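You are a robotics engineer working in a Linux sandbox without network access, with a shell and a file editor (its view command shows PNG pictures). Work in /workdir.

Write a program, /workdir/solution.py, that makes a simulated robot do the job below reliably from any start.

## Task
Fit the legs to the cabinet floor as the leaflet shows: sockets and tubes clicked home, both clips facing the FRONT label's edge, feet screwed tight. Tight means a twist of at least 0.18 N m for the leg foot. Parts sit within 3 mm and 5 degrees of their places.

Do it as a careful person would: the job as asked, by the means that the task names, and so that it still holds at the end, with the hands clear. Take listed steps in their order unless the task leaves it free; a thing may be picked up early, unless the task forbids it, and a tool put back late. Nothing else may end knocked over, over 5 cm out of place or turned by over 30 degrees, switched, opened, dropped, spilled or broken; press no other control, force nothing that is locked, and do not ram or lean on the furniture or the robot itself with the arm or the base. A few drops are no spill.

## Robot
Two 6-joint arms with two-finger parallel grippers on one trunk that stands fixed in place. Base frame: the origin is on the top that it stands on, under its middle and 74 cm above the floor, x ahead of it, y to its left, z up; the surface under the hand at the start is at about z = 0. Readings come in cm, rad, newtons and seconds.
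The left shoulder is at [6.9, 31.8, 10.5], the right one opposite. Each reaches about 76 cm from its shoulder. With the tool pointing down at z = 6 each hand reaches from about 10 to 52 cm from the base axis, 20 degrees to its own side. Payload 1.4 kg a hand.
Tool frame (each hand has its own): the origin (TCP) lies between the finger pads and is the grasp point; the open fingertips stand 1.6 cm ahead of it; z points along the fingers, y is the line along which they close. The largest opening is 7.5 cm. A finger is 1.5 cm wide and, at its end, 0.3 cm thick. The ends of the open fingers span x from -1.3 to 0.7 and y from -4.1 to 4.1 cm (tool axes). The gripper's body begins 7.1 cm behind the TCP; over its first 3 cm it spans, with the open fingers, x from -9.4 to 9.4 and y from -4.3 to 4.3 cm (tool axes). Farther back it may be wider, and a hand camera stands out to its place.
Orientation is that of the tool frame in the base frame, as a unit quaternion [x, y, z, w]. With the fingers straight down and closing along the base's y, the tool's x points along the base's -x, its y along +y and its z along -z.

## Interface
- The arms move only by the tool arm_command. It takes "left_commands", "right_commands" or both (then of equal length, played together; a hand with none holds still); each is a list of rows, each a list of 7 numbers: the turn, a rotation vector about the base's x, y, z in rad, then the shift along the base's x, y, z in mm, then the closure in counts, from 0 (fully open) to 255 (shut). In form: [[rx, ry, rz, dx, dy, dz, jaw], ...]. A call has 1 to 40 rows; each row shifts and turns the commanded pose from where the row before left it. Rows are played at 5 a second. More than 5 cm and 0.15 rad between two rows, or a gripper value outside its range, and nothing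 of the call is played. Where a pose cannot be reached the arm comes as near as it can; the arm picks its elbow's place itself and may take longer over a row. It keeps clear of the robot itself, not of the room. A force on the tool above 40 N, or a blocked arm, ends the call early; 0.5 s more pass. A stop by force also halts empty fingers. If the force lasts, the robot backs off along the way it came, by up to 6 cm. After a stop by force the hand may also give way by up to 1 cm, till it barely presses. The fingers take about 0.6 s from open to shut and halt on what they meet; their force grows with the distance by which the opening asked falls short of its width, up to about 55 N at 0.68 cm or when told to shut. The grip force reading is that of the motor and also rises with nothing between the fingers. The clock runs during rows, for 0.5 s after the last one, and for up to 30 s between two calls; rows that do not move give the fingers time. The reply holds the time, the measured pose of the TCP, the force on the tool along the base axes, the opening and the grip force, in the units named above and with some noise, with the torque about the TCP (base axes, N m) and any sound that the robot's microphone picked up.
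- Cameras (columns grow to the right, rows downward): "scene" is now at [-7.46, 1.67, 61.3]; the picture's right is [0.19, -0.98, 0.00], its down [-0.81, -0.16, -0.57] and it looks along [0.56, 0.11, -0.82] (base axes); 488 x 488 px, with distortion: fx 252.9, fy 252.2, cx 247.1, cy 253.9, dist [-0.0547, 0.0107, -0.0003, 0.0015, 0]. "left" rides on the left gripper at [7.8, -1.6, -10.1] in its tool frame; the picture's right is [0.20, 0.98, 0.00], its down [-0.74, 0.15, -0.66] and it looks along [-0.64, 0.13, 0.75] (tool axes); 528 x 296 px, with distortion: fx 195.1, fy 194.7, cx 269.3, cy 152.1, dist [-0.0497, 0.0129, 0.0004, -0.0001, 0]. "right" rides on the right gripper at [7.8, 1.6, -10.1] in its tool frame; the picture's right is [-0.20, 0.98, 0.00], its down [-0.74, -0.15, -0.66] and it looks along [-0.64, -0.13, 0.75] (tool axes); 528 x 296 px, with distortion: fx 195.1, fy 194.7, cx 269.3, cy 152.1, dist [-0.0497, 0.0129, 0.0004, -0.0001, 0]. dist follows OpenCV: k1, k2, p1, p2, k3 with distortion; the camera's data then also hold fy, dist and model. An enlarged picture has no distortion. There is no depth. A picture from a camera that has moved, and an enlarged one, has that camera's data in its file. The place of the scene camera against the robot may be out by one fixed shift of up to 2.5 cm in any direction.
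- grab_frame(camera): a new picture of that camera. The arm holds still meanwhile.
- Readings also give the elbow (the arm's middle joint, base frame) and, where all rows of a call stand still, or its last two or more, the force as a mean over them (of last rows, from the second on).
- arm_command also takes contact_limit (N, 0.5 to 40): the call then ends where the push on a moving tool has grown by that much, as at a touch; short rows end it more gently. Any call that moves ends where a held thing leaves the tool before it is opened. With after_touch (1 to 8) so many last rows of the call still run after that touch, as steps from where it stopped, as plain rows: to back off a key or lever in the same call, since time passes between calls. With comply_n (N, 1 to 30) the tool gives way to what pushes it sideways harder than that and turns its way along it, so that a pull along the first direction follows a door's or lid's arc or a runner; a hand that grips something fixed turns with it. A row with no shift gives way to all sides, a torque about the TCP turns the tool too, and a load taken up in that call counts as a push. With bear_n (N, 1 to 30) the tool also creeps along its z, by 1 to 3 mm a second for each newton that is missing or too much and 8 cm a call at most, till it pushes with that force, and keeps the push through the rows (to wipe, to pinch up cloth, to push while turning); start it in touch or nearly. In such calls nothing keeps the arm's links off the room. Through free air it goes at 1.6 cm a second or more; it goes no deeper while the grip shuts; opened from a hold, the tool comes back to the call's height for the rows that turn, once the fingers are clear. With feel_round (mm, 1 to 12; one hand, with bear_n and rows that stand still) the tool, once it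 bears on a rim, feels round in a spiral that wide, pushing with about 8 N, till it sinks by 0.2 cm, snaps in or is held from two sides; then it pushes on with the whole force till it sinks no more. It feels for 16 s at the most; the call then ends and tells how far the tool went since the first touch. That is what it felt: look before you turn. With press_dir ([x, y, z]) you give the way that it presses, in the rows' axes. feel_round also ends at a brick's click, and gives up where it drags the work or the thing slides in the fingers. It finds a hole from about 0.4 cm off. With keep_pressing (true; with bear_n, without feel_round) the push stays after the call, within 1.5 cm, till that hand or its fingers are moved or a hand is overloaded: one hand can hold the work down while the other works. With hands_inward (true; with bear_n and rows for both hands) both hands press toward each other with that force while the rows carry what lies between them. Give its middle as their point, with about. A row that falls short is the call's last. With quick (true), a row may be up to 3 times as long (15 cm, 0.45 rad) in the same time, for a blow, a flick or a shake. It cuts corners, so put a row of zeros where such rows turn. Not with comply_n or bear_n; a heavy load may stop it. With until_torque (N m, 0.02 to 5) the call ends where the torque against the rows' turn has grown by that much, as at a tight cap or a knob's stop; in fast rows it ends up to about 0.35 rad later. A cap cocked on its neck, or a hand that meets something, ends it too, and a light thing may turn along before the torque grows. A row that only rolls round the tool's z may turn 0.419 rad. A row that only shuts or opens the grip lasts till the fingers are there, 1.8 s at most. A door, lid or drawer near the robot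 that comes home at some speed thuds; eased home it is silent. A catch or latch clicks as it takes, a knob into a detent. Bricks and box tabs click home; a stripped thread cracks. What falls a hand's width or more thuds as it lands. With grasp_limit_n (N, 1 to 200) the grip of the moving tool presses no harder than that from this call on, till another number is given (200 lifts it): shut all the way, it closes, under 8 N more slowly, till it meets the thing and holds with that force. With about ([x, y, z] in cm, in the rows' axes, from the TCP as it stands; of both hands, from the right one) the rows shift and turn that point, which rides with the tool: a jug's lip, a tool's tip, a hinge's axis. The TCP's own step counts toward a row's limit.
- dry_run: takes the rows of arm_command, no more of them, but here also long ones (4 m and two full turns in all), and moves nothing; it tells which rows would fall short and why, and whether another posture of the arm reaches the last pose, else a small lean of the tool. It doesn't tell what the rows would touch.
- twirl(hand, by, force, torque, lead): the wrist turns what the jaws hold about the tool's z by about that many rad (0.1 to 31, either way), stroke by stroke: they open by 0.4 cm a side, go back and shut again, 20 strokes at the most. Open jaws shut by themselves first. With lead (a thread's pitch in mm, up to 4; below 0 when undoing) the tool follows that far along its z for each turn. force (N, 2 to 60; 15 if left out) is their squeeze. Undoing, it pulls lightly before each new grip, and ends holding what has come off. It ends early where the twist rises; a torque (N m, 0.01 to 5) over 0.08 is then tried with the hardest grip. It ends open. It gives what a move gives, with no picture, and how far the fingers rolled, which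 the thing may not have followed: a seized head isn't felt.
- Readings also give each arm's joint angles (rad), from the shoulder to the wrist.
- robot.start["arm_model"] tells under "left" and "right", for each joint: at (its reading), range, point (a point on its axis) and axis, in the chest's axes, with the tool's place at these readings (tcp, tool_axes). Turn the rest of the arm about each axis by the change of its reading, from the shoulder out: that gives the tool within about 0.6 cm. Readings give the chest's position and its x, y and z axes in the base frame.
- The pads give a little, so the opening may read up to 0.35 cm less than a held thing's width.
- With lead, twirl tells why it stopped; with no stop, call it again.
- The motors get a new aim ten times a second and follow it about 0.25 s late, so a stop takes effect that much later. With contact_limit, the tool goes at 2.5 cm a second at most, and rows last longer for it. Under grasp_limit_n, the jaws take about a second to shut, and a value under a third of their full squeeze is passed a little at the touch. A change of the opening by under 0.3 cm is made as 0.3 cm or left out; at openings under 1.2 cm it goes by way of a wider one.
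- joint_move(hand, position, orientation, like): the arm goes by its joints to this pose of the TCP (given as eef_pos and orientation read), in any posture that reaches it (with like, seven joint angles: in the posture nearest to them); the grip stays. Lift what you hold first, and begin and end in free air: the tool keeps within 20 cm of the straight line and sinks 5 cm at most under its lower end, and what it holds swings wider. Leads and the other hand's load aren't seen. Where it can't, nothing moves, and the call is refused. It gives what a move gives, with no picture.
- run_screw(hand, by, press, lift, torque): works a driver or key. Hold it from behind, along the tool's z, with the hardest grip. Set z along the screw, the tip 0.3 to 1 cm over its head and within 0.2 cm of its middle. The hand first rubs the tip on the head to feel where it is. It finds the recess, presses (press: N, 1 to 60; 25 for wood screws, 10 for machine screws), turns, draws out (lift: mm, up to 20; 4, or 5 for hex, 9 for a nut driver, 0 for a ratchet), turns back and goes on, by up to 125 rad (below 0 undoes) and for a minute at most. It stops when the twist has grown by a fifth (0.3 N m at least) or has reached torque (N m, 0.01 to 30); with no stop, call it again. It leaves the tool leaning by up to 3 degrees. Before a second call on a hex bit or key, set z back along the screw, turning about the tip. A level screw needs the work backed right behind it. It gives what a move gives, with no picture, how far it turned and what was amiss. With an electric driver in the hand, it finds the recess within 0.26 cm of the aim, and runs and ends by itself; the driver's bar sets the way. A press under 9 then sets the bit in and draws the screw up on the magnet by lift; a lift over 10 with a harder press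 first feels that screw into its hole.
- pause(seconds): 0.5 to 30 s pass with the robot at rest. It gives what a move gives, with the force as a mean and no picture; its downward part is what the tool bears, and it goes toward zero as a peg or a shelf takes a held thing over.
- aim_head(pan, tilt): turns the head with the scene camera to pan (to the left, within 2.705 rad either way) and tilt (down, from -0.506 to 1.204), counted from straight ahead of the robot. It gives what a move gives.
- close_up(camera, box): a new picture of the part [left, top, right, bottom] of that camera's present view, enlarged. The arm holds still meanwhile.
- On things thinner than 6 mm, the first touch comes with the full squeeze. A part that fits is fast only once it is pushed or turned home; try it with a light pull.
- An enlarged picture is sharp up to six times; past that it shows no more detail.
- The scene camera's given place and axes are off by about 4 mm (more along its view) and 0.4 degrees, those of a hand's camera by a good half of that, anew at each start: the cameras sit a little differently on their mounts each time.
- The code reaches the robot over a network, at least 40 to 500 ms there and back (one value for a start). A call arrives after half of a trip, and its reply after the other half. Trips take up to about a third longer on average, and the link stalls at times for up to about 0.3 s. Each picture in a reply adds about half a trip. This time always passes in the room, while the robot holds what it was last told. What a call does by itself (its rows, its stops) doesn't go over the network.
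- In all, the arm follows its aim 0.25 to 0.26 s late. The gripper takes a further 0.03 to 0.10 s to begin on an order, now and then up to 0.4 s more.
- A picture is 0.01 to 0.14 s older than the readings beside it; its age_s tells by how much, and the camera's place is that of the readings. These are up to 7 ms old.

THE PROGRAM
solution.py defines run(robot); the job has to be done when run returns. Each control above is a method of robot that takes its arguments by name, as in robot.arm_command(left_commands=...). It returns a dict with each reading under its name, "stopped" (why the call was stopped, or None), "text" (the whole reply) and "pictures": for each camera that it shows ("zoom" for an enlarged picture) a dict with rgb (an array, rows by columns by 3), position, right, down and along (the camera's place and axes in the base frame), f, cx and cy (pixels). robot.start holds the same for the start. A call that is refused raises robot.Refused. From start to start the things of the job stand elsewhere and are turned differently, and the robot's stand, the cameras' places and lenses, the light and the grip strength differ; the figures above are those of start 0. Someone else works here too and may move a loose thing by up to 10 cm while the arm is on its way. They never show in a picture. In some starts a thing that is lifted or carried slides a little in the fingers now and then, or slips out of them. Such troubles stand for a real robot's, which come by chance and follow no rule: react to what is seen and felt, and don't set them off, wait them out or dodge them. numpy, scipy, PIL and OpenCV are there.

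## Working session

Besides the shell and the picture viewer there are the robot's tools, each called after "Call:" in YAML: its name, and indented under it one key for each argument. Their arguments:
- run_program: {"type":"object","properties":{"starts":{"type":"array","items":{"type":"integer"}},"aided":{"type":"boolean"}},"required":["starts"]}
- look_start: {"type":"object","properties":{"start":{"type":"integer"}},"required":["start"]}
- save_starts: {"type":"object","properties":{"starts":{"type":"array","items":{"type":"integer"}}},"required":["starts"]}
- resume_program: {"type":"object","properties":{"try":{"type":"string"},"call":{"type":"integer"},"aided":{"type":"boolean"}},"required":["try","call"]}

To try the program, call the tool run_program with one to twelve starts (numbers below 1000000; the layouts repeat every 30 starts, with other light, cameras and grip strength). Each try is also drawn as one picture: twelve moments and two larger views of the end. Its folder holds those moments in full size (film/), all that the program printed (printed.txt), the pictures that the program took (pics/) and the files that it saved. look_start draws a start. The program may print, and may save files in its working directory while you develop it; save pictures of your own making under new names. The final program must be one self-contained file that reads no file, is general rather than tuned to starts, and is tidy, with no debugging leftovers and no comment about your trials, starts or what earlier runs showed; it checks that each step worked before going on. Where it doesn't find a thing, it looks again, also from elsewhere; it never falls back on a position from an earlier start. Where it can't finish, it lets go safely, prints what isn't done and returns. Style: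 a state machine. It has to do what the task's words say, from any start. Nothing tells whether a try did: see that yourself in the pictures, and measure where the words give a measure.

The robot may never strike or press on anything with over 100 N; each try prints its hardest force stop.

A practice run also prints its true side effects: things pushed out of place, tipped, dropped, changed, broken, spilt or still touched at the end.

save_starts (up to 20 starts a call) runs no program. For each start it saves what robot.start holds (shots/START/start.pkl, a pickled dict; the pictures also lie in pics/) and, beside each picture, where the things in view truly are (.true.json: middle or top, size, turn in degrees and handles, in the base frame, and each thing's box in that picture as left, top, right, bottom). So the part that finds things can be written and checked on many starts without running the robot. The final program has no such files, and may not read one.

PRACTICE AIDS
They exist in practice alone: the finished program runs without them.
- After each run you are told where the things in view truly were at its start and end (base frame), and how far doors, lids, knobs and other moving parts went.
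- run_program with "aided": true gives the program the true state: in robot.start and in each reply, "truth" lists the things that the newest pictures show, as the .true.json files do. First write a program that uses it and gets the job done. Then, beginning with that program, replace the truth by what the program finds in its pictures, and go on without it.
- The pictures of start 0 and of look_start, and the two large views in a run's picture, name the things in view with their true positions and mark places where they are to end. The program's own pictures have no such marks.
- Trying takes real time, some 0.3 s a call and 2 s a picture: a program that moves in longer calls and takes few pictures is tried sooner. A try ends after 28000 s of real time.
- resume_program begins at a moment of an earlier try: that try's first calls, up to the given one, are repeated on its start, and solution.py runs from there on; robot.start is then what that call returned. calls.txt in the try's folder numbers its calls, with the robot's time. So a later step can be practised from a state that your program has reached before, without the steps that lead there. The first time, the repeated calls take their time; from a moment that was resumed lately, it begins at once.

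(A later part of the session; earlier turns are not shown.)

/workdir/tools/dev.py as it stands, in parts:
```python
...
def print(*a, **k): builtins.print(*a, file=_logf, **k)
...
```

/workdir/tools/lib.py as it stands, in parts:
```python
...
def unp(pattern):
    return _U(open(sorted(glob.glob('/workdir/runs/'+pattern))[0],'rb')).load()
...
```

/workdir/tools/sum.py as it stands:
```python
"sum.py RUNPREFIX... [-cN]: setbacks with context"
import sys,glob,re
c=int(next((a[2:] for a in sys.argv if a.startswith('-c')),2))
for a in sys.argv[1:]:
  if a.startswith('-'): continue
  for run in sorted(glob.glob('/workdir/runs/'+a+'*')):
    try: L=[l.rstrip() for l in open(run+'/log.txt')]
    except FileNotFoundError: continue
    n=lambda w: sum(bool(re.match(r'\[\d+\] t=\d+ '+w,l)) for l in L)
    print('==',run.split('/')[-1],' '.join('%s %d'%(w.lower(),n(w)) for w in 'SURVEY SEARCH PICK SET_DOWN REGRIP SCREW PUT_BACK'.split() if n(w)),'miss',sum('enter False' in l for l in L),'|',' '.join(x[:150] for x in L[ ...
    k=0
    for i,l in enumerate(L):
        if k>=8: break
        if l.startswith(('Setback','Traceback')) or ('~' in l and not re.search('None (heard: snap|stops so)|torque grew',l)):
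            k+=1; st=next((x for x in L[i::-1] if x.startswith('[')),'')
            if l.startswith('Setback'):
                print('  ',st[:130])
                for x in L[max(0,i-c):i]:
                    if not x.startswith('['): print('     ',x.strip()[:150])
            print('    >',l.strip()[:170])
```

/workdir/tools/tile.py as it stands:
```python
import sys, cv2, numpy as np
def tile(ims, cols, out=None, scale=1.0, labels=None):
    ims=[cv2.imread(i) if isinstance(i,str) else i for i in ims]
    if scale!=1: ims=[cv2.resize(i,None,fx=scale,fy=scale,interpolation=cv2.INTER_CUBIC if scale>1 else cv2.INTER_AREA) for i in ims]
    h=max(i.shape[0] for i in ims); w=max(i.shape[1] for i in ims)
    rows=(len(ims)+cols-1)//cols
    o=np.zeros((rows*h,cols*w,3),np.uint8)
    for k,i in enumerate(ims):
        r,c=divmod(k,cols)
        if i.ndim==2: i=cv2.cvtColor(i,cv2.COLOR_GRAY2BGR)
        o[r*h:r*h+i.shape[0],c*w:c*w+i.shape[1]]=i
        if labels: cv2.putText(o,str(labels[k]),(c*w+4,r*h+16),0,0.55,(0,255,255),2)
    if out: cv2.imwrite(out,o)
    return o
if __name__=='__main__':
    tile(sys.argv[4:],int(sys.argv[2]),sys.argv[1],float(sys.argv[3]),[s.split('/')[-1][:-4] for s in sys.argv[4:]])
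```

```bash
cd /workdir; python3 tools/sum.py 047 -c1 | grep -v -E 'injected drop|DROPPED|CARRY *$' | cut -c1-175
```

```text
== 047_start32 survey 3 pick 19 set_down 3 regrip 2 screw 4 miss 0 | Done: all four legs are fitted. END t=1245 setbacks 2 cpu 122
    > ~ 180 295.6 arm_command None heard: thud
== 047_start37 survey 3 search 3 pick 18 set_down 2 screw 4 miss 0 | Done: all four legs are fitted. END t=1190 setbacks 2 cpu 146
    > ~ 183 301.2 arm_command None heard: thud
    > ~ 273 454.8 arm_command None heard: thud
== 047_start42 survey 6 pick 20 set_down 2 regrip 2 screw 4 put_back 1 miss 19 | Done: all four legs are fitted. END t=1499 setbacks 7 cpu 145
    > ~ 183 275.6 arm_command None heard: thud
    > ~ 222 322.5 arm_command stopped in row 5 (left hand): the held thing left the tool; the commanded pose is now the measured one stopped in row 5 (left hand): the held thi
   [213] t=300 PICK left the front left tube at [27.5 -7.3  2.1] tilt 84 grasp 52 w3.4 tool 35 stand None
      ~ 222 322.5 arm_command stopped in row 5 (left hand): the held thing left the tool; the commanded pose is now the measured one stopped in row 5 (left 
    > Setback: the left arm was stopped: stopped in row 5 (left hand): the held thing left the tool; the commanded pose is now the measured one
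   [355] t=514 INSERT true off [-2.  3. 42.] thought [-1.9  1.1 31.6] yaw 107.0
      enter False [ 1.6 -0.  19.7 -0.2 -1.4 -0.2] F[-1.3, 0.7, 9.5] M[0.13, 0.13, 0.03] w3.28
    > Setback: the back right tube did not go in
   [408] t=578 INSERT true off [-3. -3. 44.] thought [-2.2 -2.4 28.1] yaw -134.0
      enter False [ 1.6 -0.  20.5  1.3 -0.   0.1] F[1.5, -1.0, 10.5] M[-0.31, -0.16, -0.04] w3.28
    > Setback: the back right tube did not go in
   [461] t=634 INSERT true off [ 0. -3. 28.] thought [ 0.1 -0.6 28.7] yaw -133.0
      bear (8.0,) [-3.9  9.8  7.3  2.8 -0.7  1.4] F[6.3, 5.1, 6.0] M[0.27, 0.06, 0.05] w3.28
    > Setback: the back right tube did not go in
== 047_start43 survey 3 pick 18 set_down 1 regrip 2 screw 4 miss 2 | Done: all four legs are fitted. END t=1136 setbacks 2 cpu 120
    > ~ resync after follow 6 636 [-0.    0.04 -0.05  0.03 -0.01  0.  ]
== 047_start44 survey 12 search 126 pick 18 set_down 2 regrip 3 screw 3 miss 0 | Not done: the front right foot. END t=2349 setbacks 12 cpu 389
   [510] t=777 PICK right the front left foot at [ 48.  -62.    2.3] tilt 0 grasp 28 w5.2 tool 28 stand None
      part m0.45 n253 [  6.8 -17.2  11.2  -0.1   0.9   0.3] (1) f075
    > Setback: the foot is no longer at [ 48.  -62.    2.3]
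   [718] t=1181 SEARCH
      [] cpu 3.0
    > Setback: no foot is in sight
    > ~ resync after follow 5 724 [-0.01 -0.01  0.04 -0.03 -0.01 -0.01]
   [785] t=1326 SEARCH
      [] cpu 2.3
    > Setback: no foot is in sight
   [852] t=1476 SEARCH
      [] cpu 1.9
    > Setback: no foot is in sight
   [917] t=1620 SEARCH
      [] cpu 1.5
    > Setback: no foot is in sight
== 047_start45 survey 3 pick 17 set_down 1 regrip 2 screw 4 miss 0 | Done: all four legs are fitted. END t=1232 setbacks 2 cpu 133
    > ~ 179 314.2 arm_command None heard: thud
    > ~ 469 800.1 arm_command None right hand out of reach, approached as far as the arm can: row 1 (row 1: the arm can't take that pose from this posture; short by 0.0 cm and
== 047_start48 survey 9 search 28 pick 23 set_down 3 regrip 2 screw 4 miss 2 | Done: all four legs are fitted. END t=1858 setbacks 7 cpu 366
    > ~ 253 381.9 arm_command stopped in row 16 (right hand): the held thing left the tool; the commanded pose is now the measured one stopped in row 16 (right hand): the held
      ~ 253 381.9 arm_command stopped in row 16 (right hand): the held thing left the tool; the commanded pose is now the measured one stopped in row 16 (ri
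    > Setback: the right arm was stopped: stopped in row 16 (right hand): the held thing left the tool; the commanded pose is now the measured one
   [421] t=644 SHIFT
    > Setback: no hand can take the tube at [ 46.6 -29.2   2.1]
   [482] t=789 SEARCH
      [('clip', 48.9, 8.9, 0, 0.83), ('clip', 44.3, 24.1, 0, 0.81), ('foot', 53.7, -53.7, 0, 0.67), ('foot', 55.6, -65.0, 0, 0.65), ('foot', 21.2, -58.4, 0,
    > Setback: no tube is in sight
   [512] t=821 SHIFT
    > Setback: no hand can take the tube at [ 46.6 -29.2   2.1]
   [564] t=968 SEARCH
      [('clip', 48.9, 8.9, 0, 0.83), ('clip', 44.3, 24.1, 0, 0.82), ('foot', 53.7, -53.7, 0, 0.67), ('foot', 21.2, -58.4, 0, 0.65), ('foot', 55.7, -65.0, 0,
    > Setback: no tube is in sight
== 047_start49 survey 3 pick 20 set_down 3 regrip 2 screw 4 miss 0 | Done: all four legs are fitted. END t=1186 setbacks 2 cpu 125
== 047_start69 survey 4 pick 19 set_down 2 regrip 1 screw 4 miss 1 | Done: all four legs are fitted. END t=1280 setbacks 3 cpu 153
   [111] t=171 PICK right the back right socket at [23.1 13.6  1.8] tilt 0 grasp 10 w4.3 tool 10 stand None
      part m0.06 n480 [-6.3 -0.8 -1.7 -0.  -0.1  0. ] (1) f028
    > Setback: the socket is no longer at [23.1 13.6  1.8]
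    > ~ 215 338.1 arm_command stopped in row 3 (right hand): the arm was blocked; the commanded pose is now the measured one heard: snap | stopped in row 3 (right hand): the a
    > ~ 306 482.4 arm_command None heard: thud
    > ~ 586 967.0 arm_command None right hand out of reach, approached as far as the arm can: row 1 (row 1: the arm can't take that pose from this posture; short by 0.0 cm and
== 047_start70 survey 21 search 125 pick 20 set_down 1 regrip 3 miss 2 | Not done: the front right tube, the front left clip, the front right clip, the back left foot, the fro
   [83] t=135 PICK left the front left socket at [24.1 32.3  1.8] tilt 0 grasp 0 w4.3 tool 0 stand None
      part m0.07 n511 [-15.9  -7.1  -0.9   0.   -0.1  -0. ] (1) f022
    > Setback: the socket is no longer at [24.1 32.3  1.8]
    > ~ 240 375.1 arm_command None heard: thud
   [407] t=641 PICK right the front right tube at [ 34.1 -40.1   2.1] tilt 84 grasp 90 w3.4 tool 6 stand [ 34.38 -12.     3.67]
      part m0.41 n273 [-11.2   6.3   0.2  -0.4   0.  -17.6] (1) f054
    > Setback: the tube is no longer at [ 34.1 -40.1   2.1]
   [472] t=811 SEARCH
      [('clip', 45.1, 21.6, 0, 0.8), ('clip', 53.7, 18.3, 0, 0.79), ('foot', 14.3, -42.2, 0, 0.7), ('foot', 13.7, -19.7, 63, 0.66), ('foot', 54.6, -48.0, 0,
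    > Setback: no tube is in sight
   [503] t=847 PICK right the front right tube at [ 34.1 -40.2   2.1] tilt 84 grasp 75 w3.4 tool 9 stand [33.79 -3.81  3.67]
      part m0.45 n171 [-13.6 -12.9  -7.   -0.2   0.  -23.9] (1) f055
    > Setback: the tube is no longer at [ 34.1 -40.2   2.1]
   [568] t=1026 SEARCH
      [('clip', 45.1, 21.6, 0, 0.8), ('clip', 53.8, 18.4, 0, 0.79), ('foot', 14.3, -42.2, 0, 0.69), ('foot', 13.7, -19.7, 63, 0.68), ('foot', 54.6, -48.0, 0
    > Setback: no tube is in sight
== 047_start76 survey 4 pick 19 set_down 2 regrip 2 screw 4 miss 3 | Done: all four legs are fitted. END t=1304 setbacks 3 cpu 154
    > ~ 286 453.0 arm_command None heard: thud
   [440] t=696 PICK right the back left foot at [ 51.1 -58.5   2.3] tilt 0 grasp 28 w5.2 tool 28 stand None
      part m0.11 n316 [ 4.5 10.5 -4.3  0.1  0.1 -0. ] (1) f066
    > Setback: the foot is no longer at [ 51.1 -58.5   2.3]
== 047_start99 survey 7 search 28 pick 22 set_down 3 regrip 1 screw 4 miss 5 | Done: all four legs are fitted. END t=1584 setbacks 6 cpu 262
    > ~ 299 415.7 arm_command None heard: thud
   [290] t=399 SHIFT
   [326] t=437 PICK right the front right tube at [ 37.9 -52.    2.1] tilt 84 grasp 52 w3.4 tool 32 stand None
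      part m0.32 n242 [-12.7  16.3  12.   -0.3   0.2   1.5] (1) f044
    > Setback: the tube is no longer at [ 37.9 -52.    2.1]
   [393] t=612 SEARCH
      [('clip', 46.5, 13.4, 0, 0.85), ('clip', 56.7, 18.1, 0, 0.81), ('foot', 45.4, -62.7, 0, 0.69), ('foot', 44.9, -52.3, 0, 0.68), ('foot', 13.8, -38.8, 0
    > Setback: no tube is in sight
   [424] t=640 PICK right the front right tube at [ 37.8 -52.1   2.1] tilt 84 grasp 52 w3.4 tool 32 stand None
      part m0.31 n244 [-13.   16.4  12.1  -0.4   0.2   2.4] (1) f045
    > Setback: the tube is no longer at [ 37.8 -52.1   2.1]
   [489] t=798 SEARCH
      [('clip', 46.5, 13.4, 0, 0.85), ('clip', 56.7, 18.1, 0, 0.81), ('foot', 45.0, -52.3, 0, 0.68), ('foot', 13.8, -38.8, 0, 0.68), ('foot', 45.4, -62.7, 0
    > Setback: no tube is in sight
```

```bash
cd /workdir && awk '/INSERT/{k++} k>=9' runs/047_start45/log.txt | grep -v -E '^ +(site|held|part|grip|settle)' | cut -c1-150 | awk '/SCREW the front right/{p=1} /SET_CLIP|INSPECT/{c=6} /INSERT|PICK|SCREW/{print;next} p||c-->0' | head -90
```

```text
[381] t=641 INSERT true off [-0. -2. 56.] thought [ 0.5 -2.1 50.3] yaw -89.0
[387] t=649 SET_CLIP 
     bear (6.0,) [-1.4  0.3 -3.9  0.3  0.6  0. ] F[0.6, -2.6, 1.9] M[0.03, 0.02, -0.06] w4.25
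     exert (0.0,) [-0.6 -0.8  0.1 -0.1 -0.  -0.1] F[0.8, -1.4, 0.8] M[0.04, 0.05, 0.02] w4.25
     seated m0.85 n338 [ 0.5 -0.2  0.8  0.   0.1 -0.4] (5) f062
[394] t=656 PICK right the front right clip at [42.2  9.6  0.9] tilt 0 grasp 28 w4.4 tool 28 stand None
[402] t=680 CARRY 
[403] t=684 ALIGN 
[407] t=687 INSERT true off [-3. -3. 64.] thought [-0.9 -0.2 53. ] yaw -90.0
[414] t=696 SET_CLIP 
     bear (6.0,) [-1.1  0.7 -0.6  0.3  0.5 -0.2] F[-3.4, 1.9, 3.2] M[-0.08, -0.14, 0.03] w4.25
     exert (0.0,) [ 0.2  0.2  0.6  0.2 -0.1  0.1] F[1.0, 0.6, 2.1] M[-0.07, -0.05, -0.01] w4.25
     seated m0.78 n350 [ 0.5 -0.4 -0.3 -0.   0.1 -0.1] (5) f067
[421] t=702 PICK right the back left foot at [ 51.5 -58.3   2.3] tilt 0 grasp 28 w5.2 tool 28 stand None
[430] t=721 CARRY 
[431] t=725 ALIGN 
[435] t=730 INSERT true off [-2. -3. 56.] thought [-1.3  0.6 35.8] yaw 169.0
[444] t=742 SCREW the back left foot
[494] t=852 PICK right the front left foot at [ 25.7 -71.7   2.3] tilt 0 grasp 10 w5.2 tool 10 stand None
[512] t=883 INSERT true off [-1.  4. 34.] thought [-1.1 -2.1 33.5] yaw -34.0
[522] t=896 SCREW the front left foot
[555] t=976 PICK right the back right foot at [  9.4 -44.4   2.3] tilt 0 grasp 20 w5.2 tool 20 stand None
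[570] t=1002 INSERT true off [ 0. -1. 33.] thought [-0.  -0.5 33.2] yaw 2.0
[579] t=1014 SCREW the back right foot
[612] t=1103 PICK right the front right foot at [ 39.2 -68.2   2.3] tilt 0 grasp 20 w5.2 tool 20 stand None
[625] t=1126 INSERT true off [-1. -1. 63.] thought [ 0.2  0.9 33.6] yaw 19.0
[634] t=1138 SCREW the front right foot
     seated m0.72 n367 [-0.  -0.   8.8 -0.1 -0.   0. ] (3) f097
     bear (3.0,) [-3.1 -0.8 -0.8 -0.5  0.1  0.8] F[2.5, -2.3, 3.4] M[-0.25, -0.06, 0.1] w5.26
     bear (3.0,) [-1.5 -0.  -1.3 -0.4  0.   0.8] F[1.9, -3.7, 4.5] M[-0.14, -0.18, 0.1] w5.26
     bear (3.0,) [-1.5 -1.  -1.4 -0.5 -0.   0.3] F[0.5, -3.3, 4.3] M[-0.11, -0.05, 0.09] w5.26
     bear (3.0,) [-0.9 -0.7 -0.8 -0.1 -0.3  0.7] F[1.7, -2.0, 4.3] M[-0.3, -0.08, 0.12] w5.26
      ~ 658 1216.7 arm_command stopped in row 15 (right hand): the torque grew by the amount asked; the commanded pose is now the measured one stopped
     bear (3.0,) [  2.5   0.1   0.6  -0.5  -0.4 146. ] F[1.1, 0.1, 1.6] M[-0.12, -0.05, -0.12] w5.18
     exert (6.0, 0.95) [-0.2 -0.1 -0.5  0.   0.  -1. ] F[0.5, -0.1, 4.8] M[-0.17, 0.03, 0.8] w5.18
     exert (0.0,) [ 0.1  0.2  0.5 -0.1  0.   0.5] F[1.1, -0.4, 1.6] M[-0.01, -0.04, 0.13] w5.18
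     seated m0.75 n354 [-0.5 -0.1 -0.2  0.1 -0.1  0. ] (3) f099
[667] t=1225 INSPECT 
     seated m0.76 n388 [-0.4  0.  -0.4  0.1 -0.2  0. ] (3) f100
     seated m0.76 n394 [ 0.1  0.2 -0.4 -0.  -0.1 -0.3] (5) f101
     seated m0.76 n392 [-0.5 -0.  -0.8  0.1 -0.3 -0. ] (3) f102
     seated m0.71 n389 [-0.1  0.1  0.   0.1  0.2  0. ] (3) f103
     seated m0.78 n413 [-0.4 -0.3  0.3  0.2  0.   4.5] (5) f104
     seated m0.74 n391 [-0.2  0.2 -0.3  0.  -0.   0. ] (3) f105
Done: all four legs are fitted.
END t=1232 setbacks 2 cpu 133
```

```bash
cd /workdir && awk '/^\[555\]/{p=1} p' runs/047_start45/log.txt | grep -E '^\[|site|part|settle|~' | cut -c1-130 | head -32; cat > tools/t37.py <<'E'
from lib import *
import glob
run='047_start45'
for f in sorted(glob.glob(f'../runs/{run}/s0*.pkl')):
    n=int(f[-8:-4])
    if n<420: continue
    name,j=unp(f[8:]); a=j.arm
    for cam,v in j.eyes.wide.items():
        pass
print(sorted(glob.glob(f'../runs/{run}/pics/*'))[-8:])
E
cd tools; python3 t37.py; sed -n 1,40p ../src/c_view.py
```

```text
[555] t=976 PICK right the back right foot at [  9.4 -44.4   2.3] tilt 0 grasp 20 w5.2 tool 20 stand None
     part m0.63 n299 [-8.6  0.8  3.  -0.3  0.4 -0. ] (1) f084
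     settle [ 0.1 -0.2  0.5  0.3 -0.2  0.5]
     settle [ 0.4 -0.7 -1.2  0.1 -0.1  0.1]
[561] t=992 CARRY 
[562] t=995 ALIGN 
     site m0.82 n665 [-4.4  4.5 -1.4 -0.1  0.9  0.7] (1) f086 o0.95/242
     site m0.82 n599 [-4.5  4.2 -0.9 -0.2  0.8  0.5] (1) f088 o0.96/249
[570] t=1002 INSERT true off [ 0. -1. 33.] thought [-0.  -0.5 33.2] yaw 2.0
[579] t=1014 SCREW the back right foot
     site m0.74 n1279 [-1.8  3.8 -0.7  0.3  0.2  0.1] (1) f089 o0.92/251
     settle [-0.6 -1.1  2.9  0.4  0.2 -0.2]
     settle [-1.8  0.5 -1.6  0.2 -0.1 -0.3]
      ~ 603 1094.7 arm_command stopped in row 23 (right hand): the torque grew by the amount asked; the commanded pose is now the 
     site m0.76 n644 [-1.9 -0.2 -0.7 -0.6  0.6 -0.2] (1) f091 o0.98/137
[612] t=1103 PICK right the front right foot at [ 39.2 -68.2   2.3] tilt 0 grasp 20 w5.2 tool 20 stand None
     part m0.80 n309 [-4.1 -5.3  0.8 -0.9  0.3 -0. ] (1) f093
     settle [ 0.2  0.4 -1.   0.   0.2  0.3]
     settle [-0.2  1.8 -2.   0.2  0.5 -0.2]
[620] t=1118 CARRY 
[621] t=1122 ALIGN 
     site m0.76 n1282 [-1.1  0.1  1.1 -0.7  0.5  0. ] (1) f095 o0.95/222
[625] t=1126 INSERT true off [-1. -1. 63.] thought [ 0.2  0.9 33.6] yaw 19.0
[634] t=1138 SCREW the front right foot
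     site m0.77 n1423 [-0.5  3.4  0.3  0.2  0.5 -0.1] (1) f096 o0.94/251
     settle [ 1.1  0.1  3.8  0.2 -0.3  0.4]
     settle [-0.4  0.6  0.8 -0.1 -0.3 -0.1]
      ~ 658 1216.7 arm_command stopped in row 15 (right hand): the torque grew by the amount asked; the commanded pose is now the 
     site m0.69 n1568 [-2.2  0.4 -0.1 -0.4  0.5 -0. ] (1) f098 o0.96/290
[667] t=1225 INSPECT 
['../runs/047_start45/pics/722_zoom.json', '../runs/047_start45/pics/722_zoom.png', '../runs/047_start45/pics/723_zoom.json', '../runs/047_start45/pics/723_zoom.png', '../runs/047_start45/pics/724_zoom.json', '../runs/047_start45/pics/724_zoom.png', '../runs/047_start45/pics/725_zoom.json', '../runs/047_start45/pics/725_zoom.png']

# ---------------------------------------------------------------- pictures

CLEAR_EDGE = 2.5


class View:
    """A picture with its camera. The camera's frame has x to the right, y down and z along the view."""

    def __init__(self, picture):
        self.rgb = np.asarray(picture["rgb"])
        self.size = np.array(self.rgb.shape[1::-1])
        u, _, vt = np.linalg.svd(np.array([picture[k] for k in ("right", "down", "along")], float).T)
        self.told = Pose(u @ vt, picture["position"])
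        self.pose = self.told
        self.focal = np.array([picture["f"], picture.get("fy", picture["f"])], float)
        self.centre = np.array([picture["cx"], picture["cy"]], float)
        self.dist = np.array(picture.get("dist", np.zeros(5)), float)

    def distort(self, xy):
        k1, k2, p1, p2, k3 = self.dist
        x, y = xy[..., 0], xy[..., 1]
        rr = np.minimum(x * x + y * y, 4.0)
        gain = 1 + rr * (k1 + rr * (k2 + rr * k3))
        return np.stack([x * gain + 2 * p1 * x * y + p2 * (rr + 2 * x * x),
                         y * gain + p1 * (rr + 2 * y * y) + 2 * p2 * x * y], -1)

    def pixels(self, local):
        """Pixels of points that are given in the camera's frame."""
        return self.distort(local[..., :2] / np.maximum(local[..., 2:], 0.1)) * self.focal + self.centre

    def project(self, points):
        return self.pixels(self.pose.inv()(points))

    def rays(self, pixels):
        seen = (np.asarray(pixels, float) - self.centre) / self.focal
        xy = seen
        for _ in range(8 if self.dist.any() else 0):
            xy = xy + seen - self.distort(xy)
        return unit(np.concatenate([xy, np.ones_like(xy[..., :1])], -1)) @ self.pose.R.T
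```

```bash
cd /workdir && wc -l src/*.py && cat src/k_job.py
```

```text
   115 src/a_head.py
    72 src/b_kin.py
    96 src/c_view.py
   328 src/d_shape.py
   169 src/e_parts.py
   234 src/f_arm.py
    56 src/g_calib.py
   210 src/h_find.py
   461 src/i_plan.py
   113 src/j_eyes.py
   555 src/k_job.py
     5 src/z_run.py
  2414 total

# ---------------------------------------------------------------- the job

MOST_SETBACKS, MOST_STEPS, MOST_CARRIES, MOST_STROKES = 25, 400, 4, 24
THREAD_LEAD = 0.3 / (2 * np.pi)
RISING_TWIST, LEAST_TWIST, TIGHT_TWIST = 0.28, 0.52, 0.95
CLIP_TOLERANCE = math.radians(3)


class Job:
    """A state machine. Each state is a method that does one step, checks it, and returns the next state."""

    def __init__(self, robot):
        self.link, self.world = Link(robot), World()
        self.arms = {side: Arm(self.link, side) for side in HANDS}
        self.eyes = Eyes(self.link, self.arms, self.world)
        self.planner = Planner(self.world, self.arms)
        self.calibration = self.calibrated = self.wides = self.tiles = self.robot_in_survey = self.unseen = None
        self.arm = self.sent_to = self.seat = self.part = self.take = self.stand = self.hold = self.origin = self.goal = None
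        self.setbacks = self.searches = self.carries = 0

    def run(self, state):
        for _ in range(MOST_STEPS):
            try:
                state = state()
            except Trouble as trouble:
                state = self.retry(trouble, self.recover)
            if state is None:
                return
        self.give_up()

    def retry(self, reason, state=None):
        """Notes a setback and the pose that the hand was sent to, and returns the state to go on with."""
        print(f"Setback: {reason}")
        self.setbacks += 1
        if self.arm:
            self.arm.mishaps.append(self.sent_to)
        return self.give_up if self.setbacks >= MOST_SETBACKS else state or self.choose

    # ---- moves that several states use

    def around(self, arm):
        if self.calibrated:
            return self.planner.around(arm)
        return self.planner.around(arm, floor=10.0, margin=3.0)

    def load(self):
        """Points on the held part, in the tool's frame, with the room that they need."""
        if self.hold is None:
            return ()
        points = self.hold(self.part.shape.corners[::3])
        return np.c_[points, np.full(len(points), 0.5)]

    def park(self, arm):
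        if not arm.is_near(arm.rest_angles) and not arm.is_near(STOWED_ANGLES):
            arm.follow(self.around(arm).route(arm.rest_angles, arm.width, self.load() if arm is self.arm else ()))

    def stow(self, arm):
        """Folds an arm back, out of the head's sight."""
        if arm.is_near(STOWED_ANGLES):
            return
        if self.world.board:
            self.park(arm)
        else:
            arm.follow(arm.rows_through([arm.angles, Surroundings(arm).lifted(arm.angles, 10)]))
        arm.swing(RAISED_ANGLES, STOWED_ANGLES)

    def travel(self, arm, q, opening=None):
        for other in self.arms.values():
            if other is not arm:
                self.park(other)
        self.arm, self.sent_to = arm, arm.kin.forward(q)
        if arm.is_near(STOWED_ANGLES):
            arm.swing(RAISED_ANGLES)
        arm.follow(self.around(arm).route(q, opening or arm.width, self.load()), opening)

    def let_go(self, rise=HOVER):
        """Opens the hand and draws it straight up."""
        arm = self.arm
        arm.set_opening(opening_for(arm.width), rows=3)
        self.hold = None
        arm.go_straight(arm.pose.shifted(UP * rise))

    def put_down(self, tool):
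        """Lowers the held part, near this pose of the tool, till it bears on something, and lets go."""
        arm = self.arm
        arm.go_straight(tool.shifted(UP * 0.8), step=1.2)
        for height in np.arange(0.4, -1.3, -0.3):
            arm.step_to(tool.shifted(UP * height))
            if height < 0.2 and self.height_over(tool) > height + 0.25:
                break
        arm.exert(arm.angles, 0.0)
        self.let_go()

    def come_down(self, tool, within):
        """Brings the open hand over this pose, and then straight down to it."""
        arm = self.arm
        arm.go_straight(tool.shifted(UP * (HOVER - 0.8)), tool.shifted(UP * 0.6), step=1.6)
        arm.settle(tool.shifted(UP * 0.4), 2 * within, tries=2)
        if arm.settle(tool, within, tries=3) > 0.6:
            raise Trouble(f"the {arm.side} hand did not get down to the {self.seat.kind.name}")

    def close_on(self, pose):
        """Comes down on the part at this pose and grips it."""
        self.come_down(pose @ self.take.tool, 0.18)
        self.arm.grip(self.take.width)
        self.hold = self.take.tool.inv()

    def sight_site(self, point, without=None):
        """Where the hand sees the board against where it is thought to be; None if it has moved, and is known anew."""
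        held = [Body(self.part.shape, self.arm.pose @ self.hold)] if self.hold else []
        site = self.eyes.site(self.arm, point, held, without)
        if site is None:
            raise Trouble(f"the {self.arm.side} hand does not see the board where it was")
        if np.linalg.norm(site(point) - point) < 1.8:
            return site
        seen = site @ self.world.board
        self.world.board = upright([*seen.p[:2], BOARD_TOP], seen.yaw)
        return None

    def tool_at(self, target):
        """The tool's pose that has the held part at the target; a round part is not turned about its axis."""
        part = self.arm.pose @ self.hold
        if self.part.kind.round:
            target = Pose(turn_between(part.axis, target.axis) @ part.R, target.p)
        return target @ self.hold.inv()

    def height_over(self, tool):
        return (self.arm.pose.p - tool.p)[2]

    # ---- states: finding out where things are

    def find_board(self):
        wides = []
        for y in (self.world.board.p[1] if self.world.board else 0, 40, -40):
            wides.append(self.eyes.face(np.array([30, y, 0])))
            guess = guess_board(map_of(wides, BOARD_TOP))
            if guess:
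                return guess
        raise Trouble("the cabinet floor is not in sight")

    def refit_board(self, guess):
        view = self.eyes.zoom("scene", guess.p, 25)
        screens = self.eyes.robot_bodies()
        fit = Fit([view], [body.moved(guess @ self.world.board.inv()) for body in self.world.assembly()], guess, flat_slack(2, 0.05), screens)
        if fit.search(25).match < 0.55:
            raise Trouble("the cabinet floor cannot be made out")
        self.world.board = fit.motion @ guess

    def survey(self):
        for arm in self.arms.values():
            self.stow(arm)
        guess = self.find_board()
        if self.calibrated:
            self.refit_board(guess)
        else:
            self.calibration = Calibration(self.eyes, guess)
            self.calibration.solve()
            self.calibration.add("scene", self.eyes.wide["scene"])
            if not self.calibration.add("scene", self.eyes.zoom("scene", guess.p, 25)):
                raise Trouble("the cabinet floor cannot be made out")
        self.wides, self.tiles = [], []
        for y in guess.p[1] + np.array([42, 12, -18, -48]):
            self.wides.append(self.eyes.face(np.array([28, y, 0])))
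            self.tiles += [(spot, self.eyes.zoom("scene", spot, 25)) for spot in grid([15, 48], [y], [2])]
        self.robot_in_survey = self.eyes.robot_bodies()
        return self.take_stock if self.calibrated else self.calibrate

    def locate_leaflet(self):
        """Finds the leaflet; where none is seen, the room behind the board is kept clear all the same."""
        board = self.world.board
        found = (find_leaflet(self.eyes.placed("scene", self.wides[k]), board) for k in (1, 2))
        self.world.leaflet = next(filter(None, found), upright([board.p[0] + 16, board.p[1], 0]))

    def calibrate(self):
        for view in self.wides:
            self.calibration.add("scene", view, self.robot_in_survey)
        self.world.board = self.calibration.board
        self.locate_leaflet()
        for arm in self.arms.values():
            sightings = 0
            for q in self.planner.calibration_tour(arm, self.around(arm)):
                self.travel(arm, q, FULL_OPENING)
                sightings += self.calibration.add(arm.side, self.eyes.look(arm.side), [self.eyes.fingers(arm, 0.4)])
                self.world.board = self.calibration.board
            if sightings < 4:
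                raise Trouble(f"the {arm.side} hand saw the cabinet floor only {sightings} times")
        self.calibrated = True
        return self.take_stock

    def take_stock(self):
        world, robot = self.world, self.robot_in_survey
        self.locate_leaflet()
        world.holder = find_holder([self.eyes.placed("scene", view) for view in self.wides])
        tiles = [(spot, self.eyes.placed("scene", view)) for spot, view in self.tiles]
        world.parts = find_parts(tiles, world, world.assembly() + world.furniture() + robot)
        self.unseen = Unseen(world)
        self.unseen.strike(self.wides[1].pose.p, robot)
        self.searches = 0
        return self.choose

    def search(self):
        """Looks with a hand's camera where missing parts may be."""
        self.searches += 1
        arm, q = self.planner.next_outlook(self.unseen, self.arm)
        self.travel(arm, q, FULL_OPENING)
        camera = self.eyes.placed(arm.side, self.eyes.wide[arm.side]).pose
        found = self.eyes.parts(arm, self.world.missing(self.world.parts), camera.p + 32 * camera.axis)
        self.world.parts = merged(self.world, self.world.parts + found)
        self.unseen.strike(camera.p, self.eyes.robot_bodies(), camera)
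        return self.choose

    def choose(self):
        world = self.world
        self.seat = seat = next((seat for seat in world.seats if seat.state != "fast"), None)
        if seat is None:
            return self.inspect
        if seat.state == "loose":
            return self.screw if seat.kind is FOOT else self.regrip
        at_hand = [part for part in world.parts if part.kind is seat.kind]
        if world.missing(world.parts) and self.searches < (4 if at_hand else 14):
            return self.search
        if not at_hand:
            world.dismissed.clear()
            raise Trouble(f"no {seat.kind.name} is in sight")
        if self.part not in at_hand:
            self.part = self.planner.choose_part(seat)
        plan = self.planner.plan_pick(self.part, seat)
        if plan is None:
            clearing = self.planner.plan_clearing(self.part)
            if clearing is None:
                return self.shift
            self.part, self.seat, plan = clearing
        self.take, self.stand = plan
        return self.pick

    # ---- states: handling a part

    def approach(self):
        """Goes over the part and looks at it. Returns where it is seen; None if it has moved, and is known anew."""
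        arm, part = self.take.arm, self.part
        self.travel(arm, arm.angles_for((part.pose @ self.take.tool).shifted(UP * HOVER)), self.take.opening)
        seen, match = self.eyes.part(arm, part)
        if match < 0.62:
            for other in self.eyes.parts(arm, [part.kind], part.middle, without=part):
                pose, other_match = self.eyes.part(arm, other, without=part)
                if other_match > match + 0.04:
                    seen, match = pose, other_match
        if match < 0.45:
            self.world.dismiss(part)
            raise Trouble(f"the {part.kind.name} is no longer at {part.middle.round(1)}")
        change = seen @ part.pose.inv()
        if np.linalg.norm(change(part.middle) - part.middle) < 1.6 and np.linalg.norm(rotvec(change.R)) < 0.25:
            return seen
        part.pose = seen
        return None

    def lift_part(self):
        self.world.parts.remove(self.part)
        self.origin, self.carries = self.arm.pose, 0
        self.arm.go_straight(self.origin.shifted(UP * HOVER))

    def pick(self):
        seen = self.approach()
        if seen is None:
            return self.choose
        self.close_on(seen)
        self.lift_part()
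        return self.carry

    def shift(self):
        """Moves a part that lies awkwardly to a free place, and lets it fall into a better posture there."""
        self.take, goal = self.planner.plan_shift(self.part)
        if goal is None:
            self.world.dismiss(self.part)
            raise Trouble(f"no hand can take the {self.part.kind.name} at {self.part.middle.round(1)}")
        arm, seen = self.take.arm, self.approach()
        if seen is None:
            return self.choose
        self.come_down(seen @ self.take.tool, 0.3)
        arm.set_opening(0, grasp_limit_n=30)
        if arm.width < 1.0:
            raise Trouble(f"the {arm.side} hand closed beside the {self.part.kind.name}")
        self.take, self.hold, self.stand = self.take._replace(width=arm.width), self.take.tool.inv(), None
        self.lift_part()
        self.travel(arm, arm.angles_for(goal.shifted(UP * 3.0)))
        self.put_down(goal)
        return self.survey

    def carry(self):
        """Takes the held part over its seat, or over a stand where it can be taken anew."""
        arm, part, width = self.arm, self.part, self.take.width
        self.carries += 1
        if self.carries > MOST_CARRIES:
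            return self.put_back
        tool = self.planner.plan_put(arm, part, self.hold, width, None if self.stand else self.seat, self.stand)
        if tool is None:
            tool, self.stand = self.planner.plan_set_down(arm, part, self.hold, width, self.seat)
        if tool is None:
            return self.put_back
        self.travel(arm, arm.angles_for(tool.shifted(UP * (3.0 if self.stand else part.kind.depth + 2))))
        return self.set_down if self.stand else self.align

    def hold_has_changed(self):
        """Measures the hold anew, and tells whether the part has slid so far that the plan for it is void."""
        if not self.arm.holds(self.take.width):
            raise Trouble(f"the {self.part.kind.name} has left the {self.arm.side} hand")
        before, self.hold = self.hold, self.eyes.held(self.arm, self.part.kind, self.hold)
        change = self.hold @ before.inv()
        return np.linalg.norm(change.p) > 1.2 or np.linalg.norm(rotvec(change.R)) > 0.15

    def set_down(self):
        arm, part = self.arm, self.part
        if self.hold_has_changed():
            return self.carry
        site = self.eyes.site(arm, self.stand.p, [Body(part.shape, arm.pose @ self.hold)])
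        usable = site and np.linalg.norm(site(self.stand.p) - self.stand.p) < 1.5
        tool = self.tool_at(site @ self.stand if usable else self.stand)
        self.put_down(tool)
        part.pose, self.stand = self.stand, None
        self.world.parts.append(part)
        return self.choose

    def put_back(self):
        """Lets a part that cannot be placed as it is held down where it came from."""
        lowest = (self.origin @ self.hold)(self.part.shape.corners)[:, 2].min()
        tool = self.origin.shifted(UP * (self.world.level(self.origin.p) - lowest))
        self.travel(self.arm, self.arm.angles_for(tool.shifted(UP * 3.0)))
        self.put_down(tool)
        return self.survey

    def align(self):
        """Brings the held part over its seat, by what the hand's camera sees of both."""
        arm, kind = self.arm, self.part.kind
        for _ in range(4):
            home = self.world.board @ self.seat.home
            site = None if self.hold_has_changed() else self.sight_site(home(UP * kind.depth))
            if site is None:
                return self.carry
            self.goal = self.tool_at(site @ home)
            error = self.goal @ arm.pose.inv()
            near = np.linalg.norm((self.goal.p - arm.pose.p)[:2]) < 0.5 and np.linalg.norm(rotvec(error.R)) < 0.04
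            arm.go_straight(self.goal.shifted(UP * (kind.depth + 0.9)), step=1.0)
            if near:
                return self.insert
        raise Trouble(f"the {kind.name} could not be brought over its seat")

    def enter(self, goal):
        """Lowers the held part in small steps, each mending the last one's error; tells whether it found the way in."""
        arm, kind = self.arm, self.part.kind
        way_in = min(1.0, kind.depth - kind.loose)
        inside = goal.shifted(UP * (kind.depth - way_in))
        arm.step_to(goal.shifted(UP * (kind.depth + 0.5)))
        for _ in range(4):
            arm.step_to(goal.shifted(UP * (kind.depth + 0.2)))
            if np.linalg.norm((arm.pose.p - goal.p)[:2]) < 0.13:
                break
        for share in (0.2, 0.6, 1.0):
            level = goal.shifted(UP * (kind.depth - share * way_in))
            arm.step_to(level)
            if self.height_over(level) > 0.3:
                break
        if self.height_over(inside) > 0.45 * way_in:
            arm.bear([arm.angles_for(inside)] * 2, 4.0)
        return self.height_over(inside) <= 0.45 * way_in

    def slide_down(self):
        """Slides a part that has found the way in down to where it rests, wiggling it if it sticks."""
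        arm, rest = self.arm, self.goal.shifted(UP * (self.part.kind.loose - 0.1))
        if self.height_over(rest) > 0.38:
            arm.bear(arm.straight_path(rest, step=0.7), 2.0)
        for radius, push in ((0.2, 5.0), (0.4, 8.0)):
            if self.height_over(rest) > 0.38:
                circle = [rest.shifted(radius * turn_about(UP, angle) @ AHEAD) for angle in np.arange(0, 7, 0.7)]
                arm.bear([arm.angles_for(pose) for pose in circle + [rest]], push)
        return self.height_over(rest) <= 0.38

    def insert(self):
        arm, seat, kind = self.arm, self.seat, self.part.kind
        self.link.sounds.clear()
        asides = [np.zeros(3)] + [0.33 * turn_about(UP, angle) @ AHEAD for angle in np.radians([0, 180, 60, 240, 120, 300])]
        self.goal = next(filter(self.enter, map(self.goal.shifted, asides)), None)
        if self.goal is None or not self.slide_down() or not arm.holds(self.take.width):
            raise Trouble(f"{seat} did not go in")
        seat.state = "loose"
        if kind is CLIP:
            return self.set_clip
        if kind is not FOOT and press_costs(arm, self.goal[None], spare=0.04)[0] < NO_WAY:
            return self.press
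        arm.exert(arm.angles, 0.0)
        self.let_go()
        return self.choose

    def regrip(self):
        """Takes a part anew where it sits, to push it home or to turn it."""
        seat = self.seat
        self.part = Part(seat.kind, self.world.board @ seat.pose)
        self.take = self.planner.plan_regrip(seat, self.part.pose)
        arm = self.take.arm
        self.travel(arm, arm.angles_for((self.part.pose @ self.take.tool).shifted(UP * HOVER)), self.take.opening)
        site = self.sight_site(self.part.middle, without=seat)
        if site is None:
            return self.regrip
        height, yaw, match = self.sight_seated(site)
        home = site @ self.world.board @ seat.home
        self.close_on(home @ upright(UP * height, yaw))
        self.goal = home @ self.take.tool
        self.link.sounds.clear()
        return self.set_clip if seat.kind is CLIP else self.press

    def sight_seated(self, site):
        seat, arm = self.seat, self.arm
        middle = (site @ self.world.board @ seat.pose)(seat.kind.shape.middle)
        view = self.eyes.zoom(arm.side, middle, seat.kind.shape.radius + 1.5)
        height, yaw, match = self.eyes.seated(view, seat, site, [self.eyes.fingers(arm)])
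        if match < 0.4:
            seat.state = "empty"
            raise Trouble(f"{seat} is not in its seat")
        return height, yaw, match

    def press(self):
        """Pushes a socket or a tube down, harder and harder, till it clicks."""
        arm, q = self.arm, self.arm.angles_for(self.goal)
        for force in PRESS_FORCES:
            if self.link.heard_snap() or arm.exert(q, force)["stopped"]:
                break
        arm.exert(q, 0.0)
        self.let_go()
        if not self.link.heard_snap():
            return self.retry(f"{self.seat} did not click")
        self.seat.state = "fast"
        return self.choose

    def set_clip(self):
        """Seats the clip on the tube's collar, facing the front, and looks at it."""
        arm, seat = self.arm, self.seat
        arm.bear(arm.straight_path(self.goal), 6.0)
        arm.exert(arm.angles, 0.0)
        self.let_go(CLIP.depth + 1.5)
        site = self.sight_site((self.world.board @ seat.home).p, without=seat) or Pose()
        height, seat.yaw, _ = self.sight_seated(site)
        if abs(seat.yaw) < CLIP_TOLERANCE and height < 0.2:
            seat.state = "fast"
        return self.choose

    def screw(self):
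        """Turns a foot down, stroke by stroke, till it stops; tightens it, and looks whether it is down."""
        seat = self.seat
        arm, lean, first, last = self.planner.plan_strokes(seat)
        centre = (self.world.board @ seat.home)(UP * FOOT.grips[0].height)
        start = Pose(tool_turn(first, lean), centre)
        self.travel(arm, self.around(arm).lifted(arm.angles_for(start.shifted(UP * FOOT.loose)), 4.0), FULL_OPENING)
        site = self.sight_site(centre, without=seat)
        if site is None:
            return self.screw
        tight = self.turn_down(site @ start, first - last, self.sight_seated(site)[0])
        arm.set_opening(FULL_OPENING, rows=2)
        arm.follow(arm.rows_through([arm.angles, self.around(arm).lifted(arm.angles, 4.0)], step=2.0))
        if self.sight_seated(self.sight_site(centre, without=seat) or Pose())[0] > 0.17 or not tight:
            return self.retry(f"{seat} is not tight yet")
        seat.state = "fast"
        return self.choose

    def turn_down(self, start, sweep, height):
        """Turns a foot that stands so high clockwise, in strokes that begin at start; tells whether it came to a stop.
        The strokes are quick while the foot is surely free, and then feel for its stop.
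        Each shows where the foot's axis truly is, since the hand turns about it."""
        arm, turned = self.arm, 0.0

        def stroke(end, sink, step):
            shares = eased(math.ceil(abs(end - turned) / step + 2))
            tools = Pose(turn_about(-UP, turned + shares * (end - turned)) @ start.R,
                         start.p + np.outer(np.maximum(height - shares * sink, 0), UP))
            return [arm.angles_for(tools[k]) for k in range(len(shares))]

        self.come_down(start.shifted(UP * height), 0.4)
        for _ in range(MOST_STROKES):
            sink = THREAD_LEAD * (sweep - turned)
            free = height - sink > 0.12
            arm.grip(FOOT.grips[0].width, 22)
            gripped, pace = arm.pose, dict(quick=True) if free else dict(until_torque=0.35)
            stopped = arm.bear(stroke(sweep, sink, 0.26 if free else 0.135), 3.0, **pace)["stopped"]
            if (stopped or arm.read("moment")[2] > RISING_TWIST) and self.tighten():
                return True
            reached = sweep / 2 + wrap(-Pose(arm.pose.R @ start.R.T).yaw - sweep / 2)
            if not stopped and reached - turned > 1.5:
                start.p[:2] += np.clip(0.8 * (turning_point(gripped, arm.pose) - start.p[:2]), -0.35, 0.35)
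            height, turned = height - THREAD_LEAD * (reached - turned), reached
            arm.set_opening(FULL_OPENING, rows=2)
            if height < -0.45:
                break
            back = 0.0 if sweep - turned < 0.6 else turned
            arm.follow(stroke(back, 0.0, 0.26), quick=True)
            turned = back
        return False

    def tighten(self):
        """Twists the foot with the hardest grip, and tells whether it held against the twist."""
        arm = self.arm
        arm.grip(FOOT.grips[0].width)
        for _ in range(5):
            arm.exert(arm.angles, 6.0, TIGHT_TWIST)
            if not RISING_TWIST < arm.read("moment")[2] < LEAST_TWIST:
                break
        tight = arm.read("moment")[2] >= LEAST_TWIST
        arm.exert(arm.angles, 0.0)
        return tight

    # ---- states: ending and mending

    def inspect(self):
        """With the hands clear, looks at each leg's foot and clip."""
        world = self.world
        for arm in self.arms.values():
            self.park(arm)
        self.refit_board(self.find_board())
        robot = self.eyes.robot_bodies()
        for leg, hole in enumerate(world.board(HOLES)):
            view = self.eyes.zoom("scene", hole + UP * 6, 8)
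            site = Fit([view], world.assembly(), Pose(None, hole), LOCAL_SLACK, robot).search(15).motion
            for seat in world.seats:
                if seat.leg == leg and seat.kind in (CLIP, FOOT):
                    height, seat.yaw, match = self.eyes.seated(view, seat, site, robot)
                    if match > 0.45 and (height > 0.3 or abs(seat.yaw) > 1.5 * CLIP_TOLERANCE):
                        seat.state = "loose"
        if any(seat.state != "fast" for seat in world.seats):
            return self.choose
        print("Done: all four legs are fitted.")
        return None

    def recover(self):
        """Gets the hand clear after a setback. A part that is still held is carried on; else everything is looked at anew."""
        arm = self.arm
        if arm is None:
            return self.survey
        if self.hold and arm.holds(self.take.width) and self.seat.state == "empty":
            arm.follow(arm.rows_through([arm.angles, self.around(arm).lifted(arm.angles, self.part.kind.depth + 2)], step=2.0))
            return self.carry
        self.hold = None
        if not arm.is_near(STOWED_ANGLES):
            arm.set_opening(max(arm.width, self.take.opening if self.take else 0), rows=2)
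            arm.follow(arm.rows_through([arm.angles, self.around(arm).lifted(arm.angles, HOVER)], step=2.0))
        return self.survey

    def give_up(self):
        try:
            if self.hold and self.seat.state == "empty" and self.arm.holds(self.take.width):
                self.put_back()
            if self.arm and self.arm.jaw > 250:
                self.let_go()
            for arm in self.arms.values() if self.world.board else ():
                self.park(arm)
        except Trouble as trouble:
            print(f"The hands could not be cleared: {trouble}")
        print("Not done: " + ", ".join(str(seat) for seat in self.world.seats if seat.state != "fast") + ".")
```

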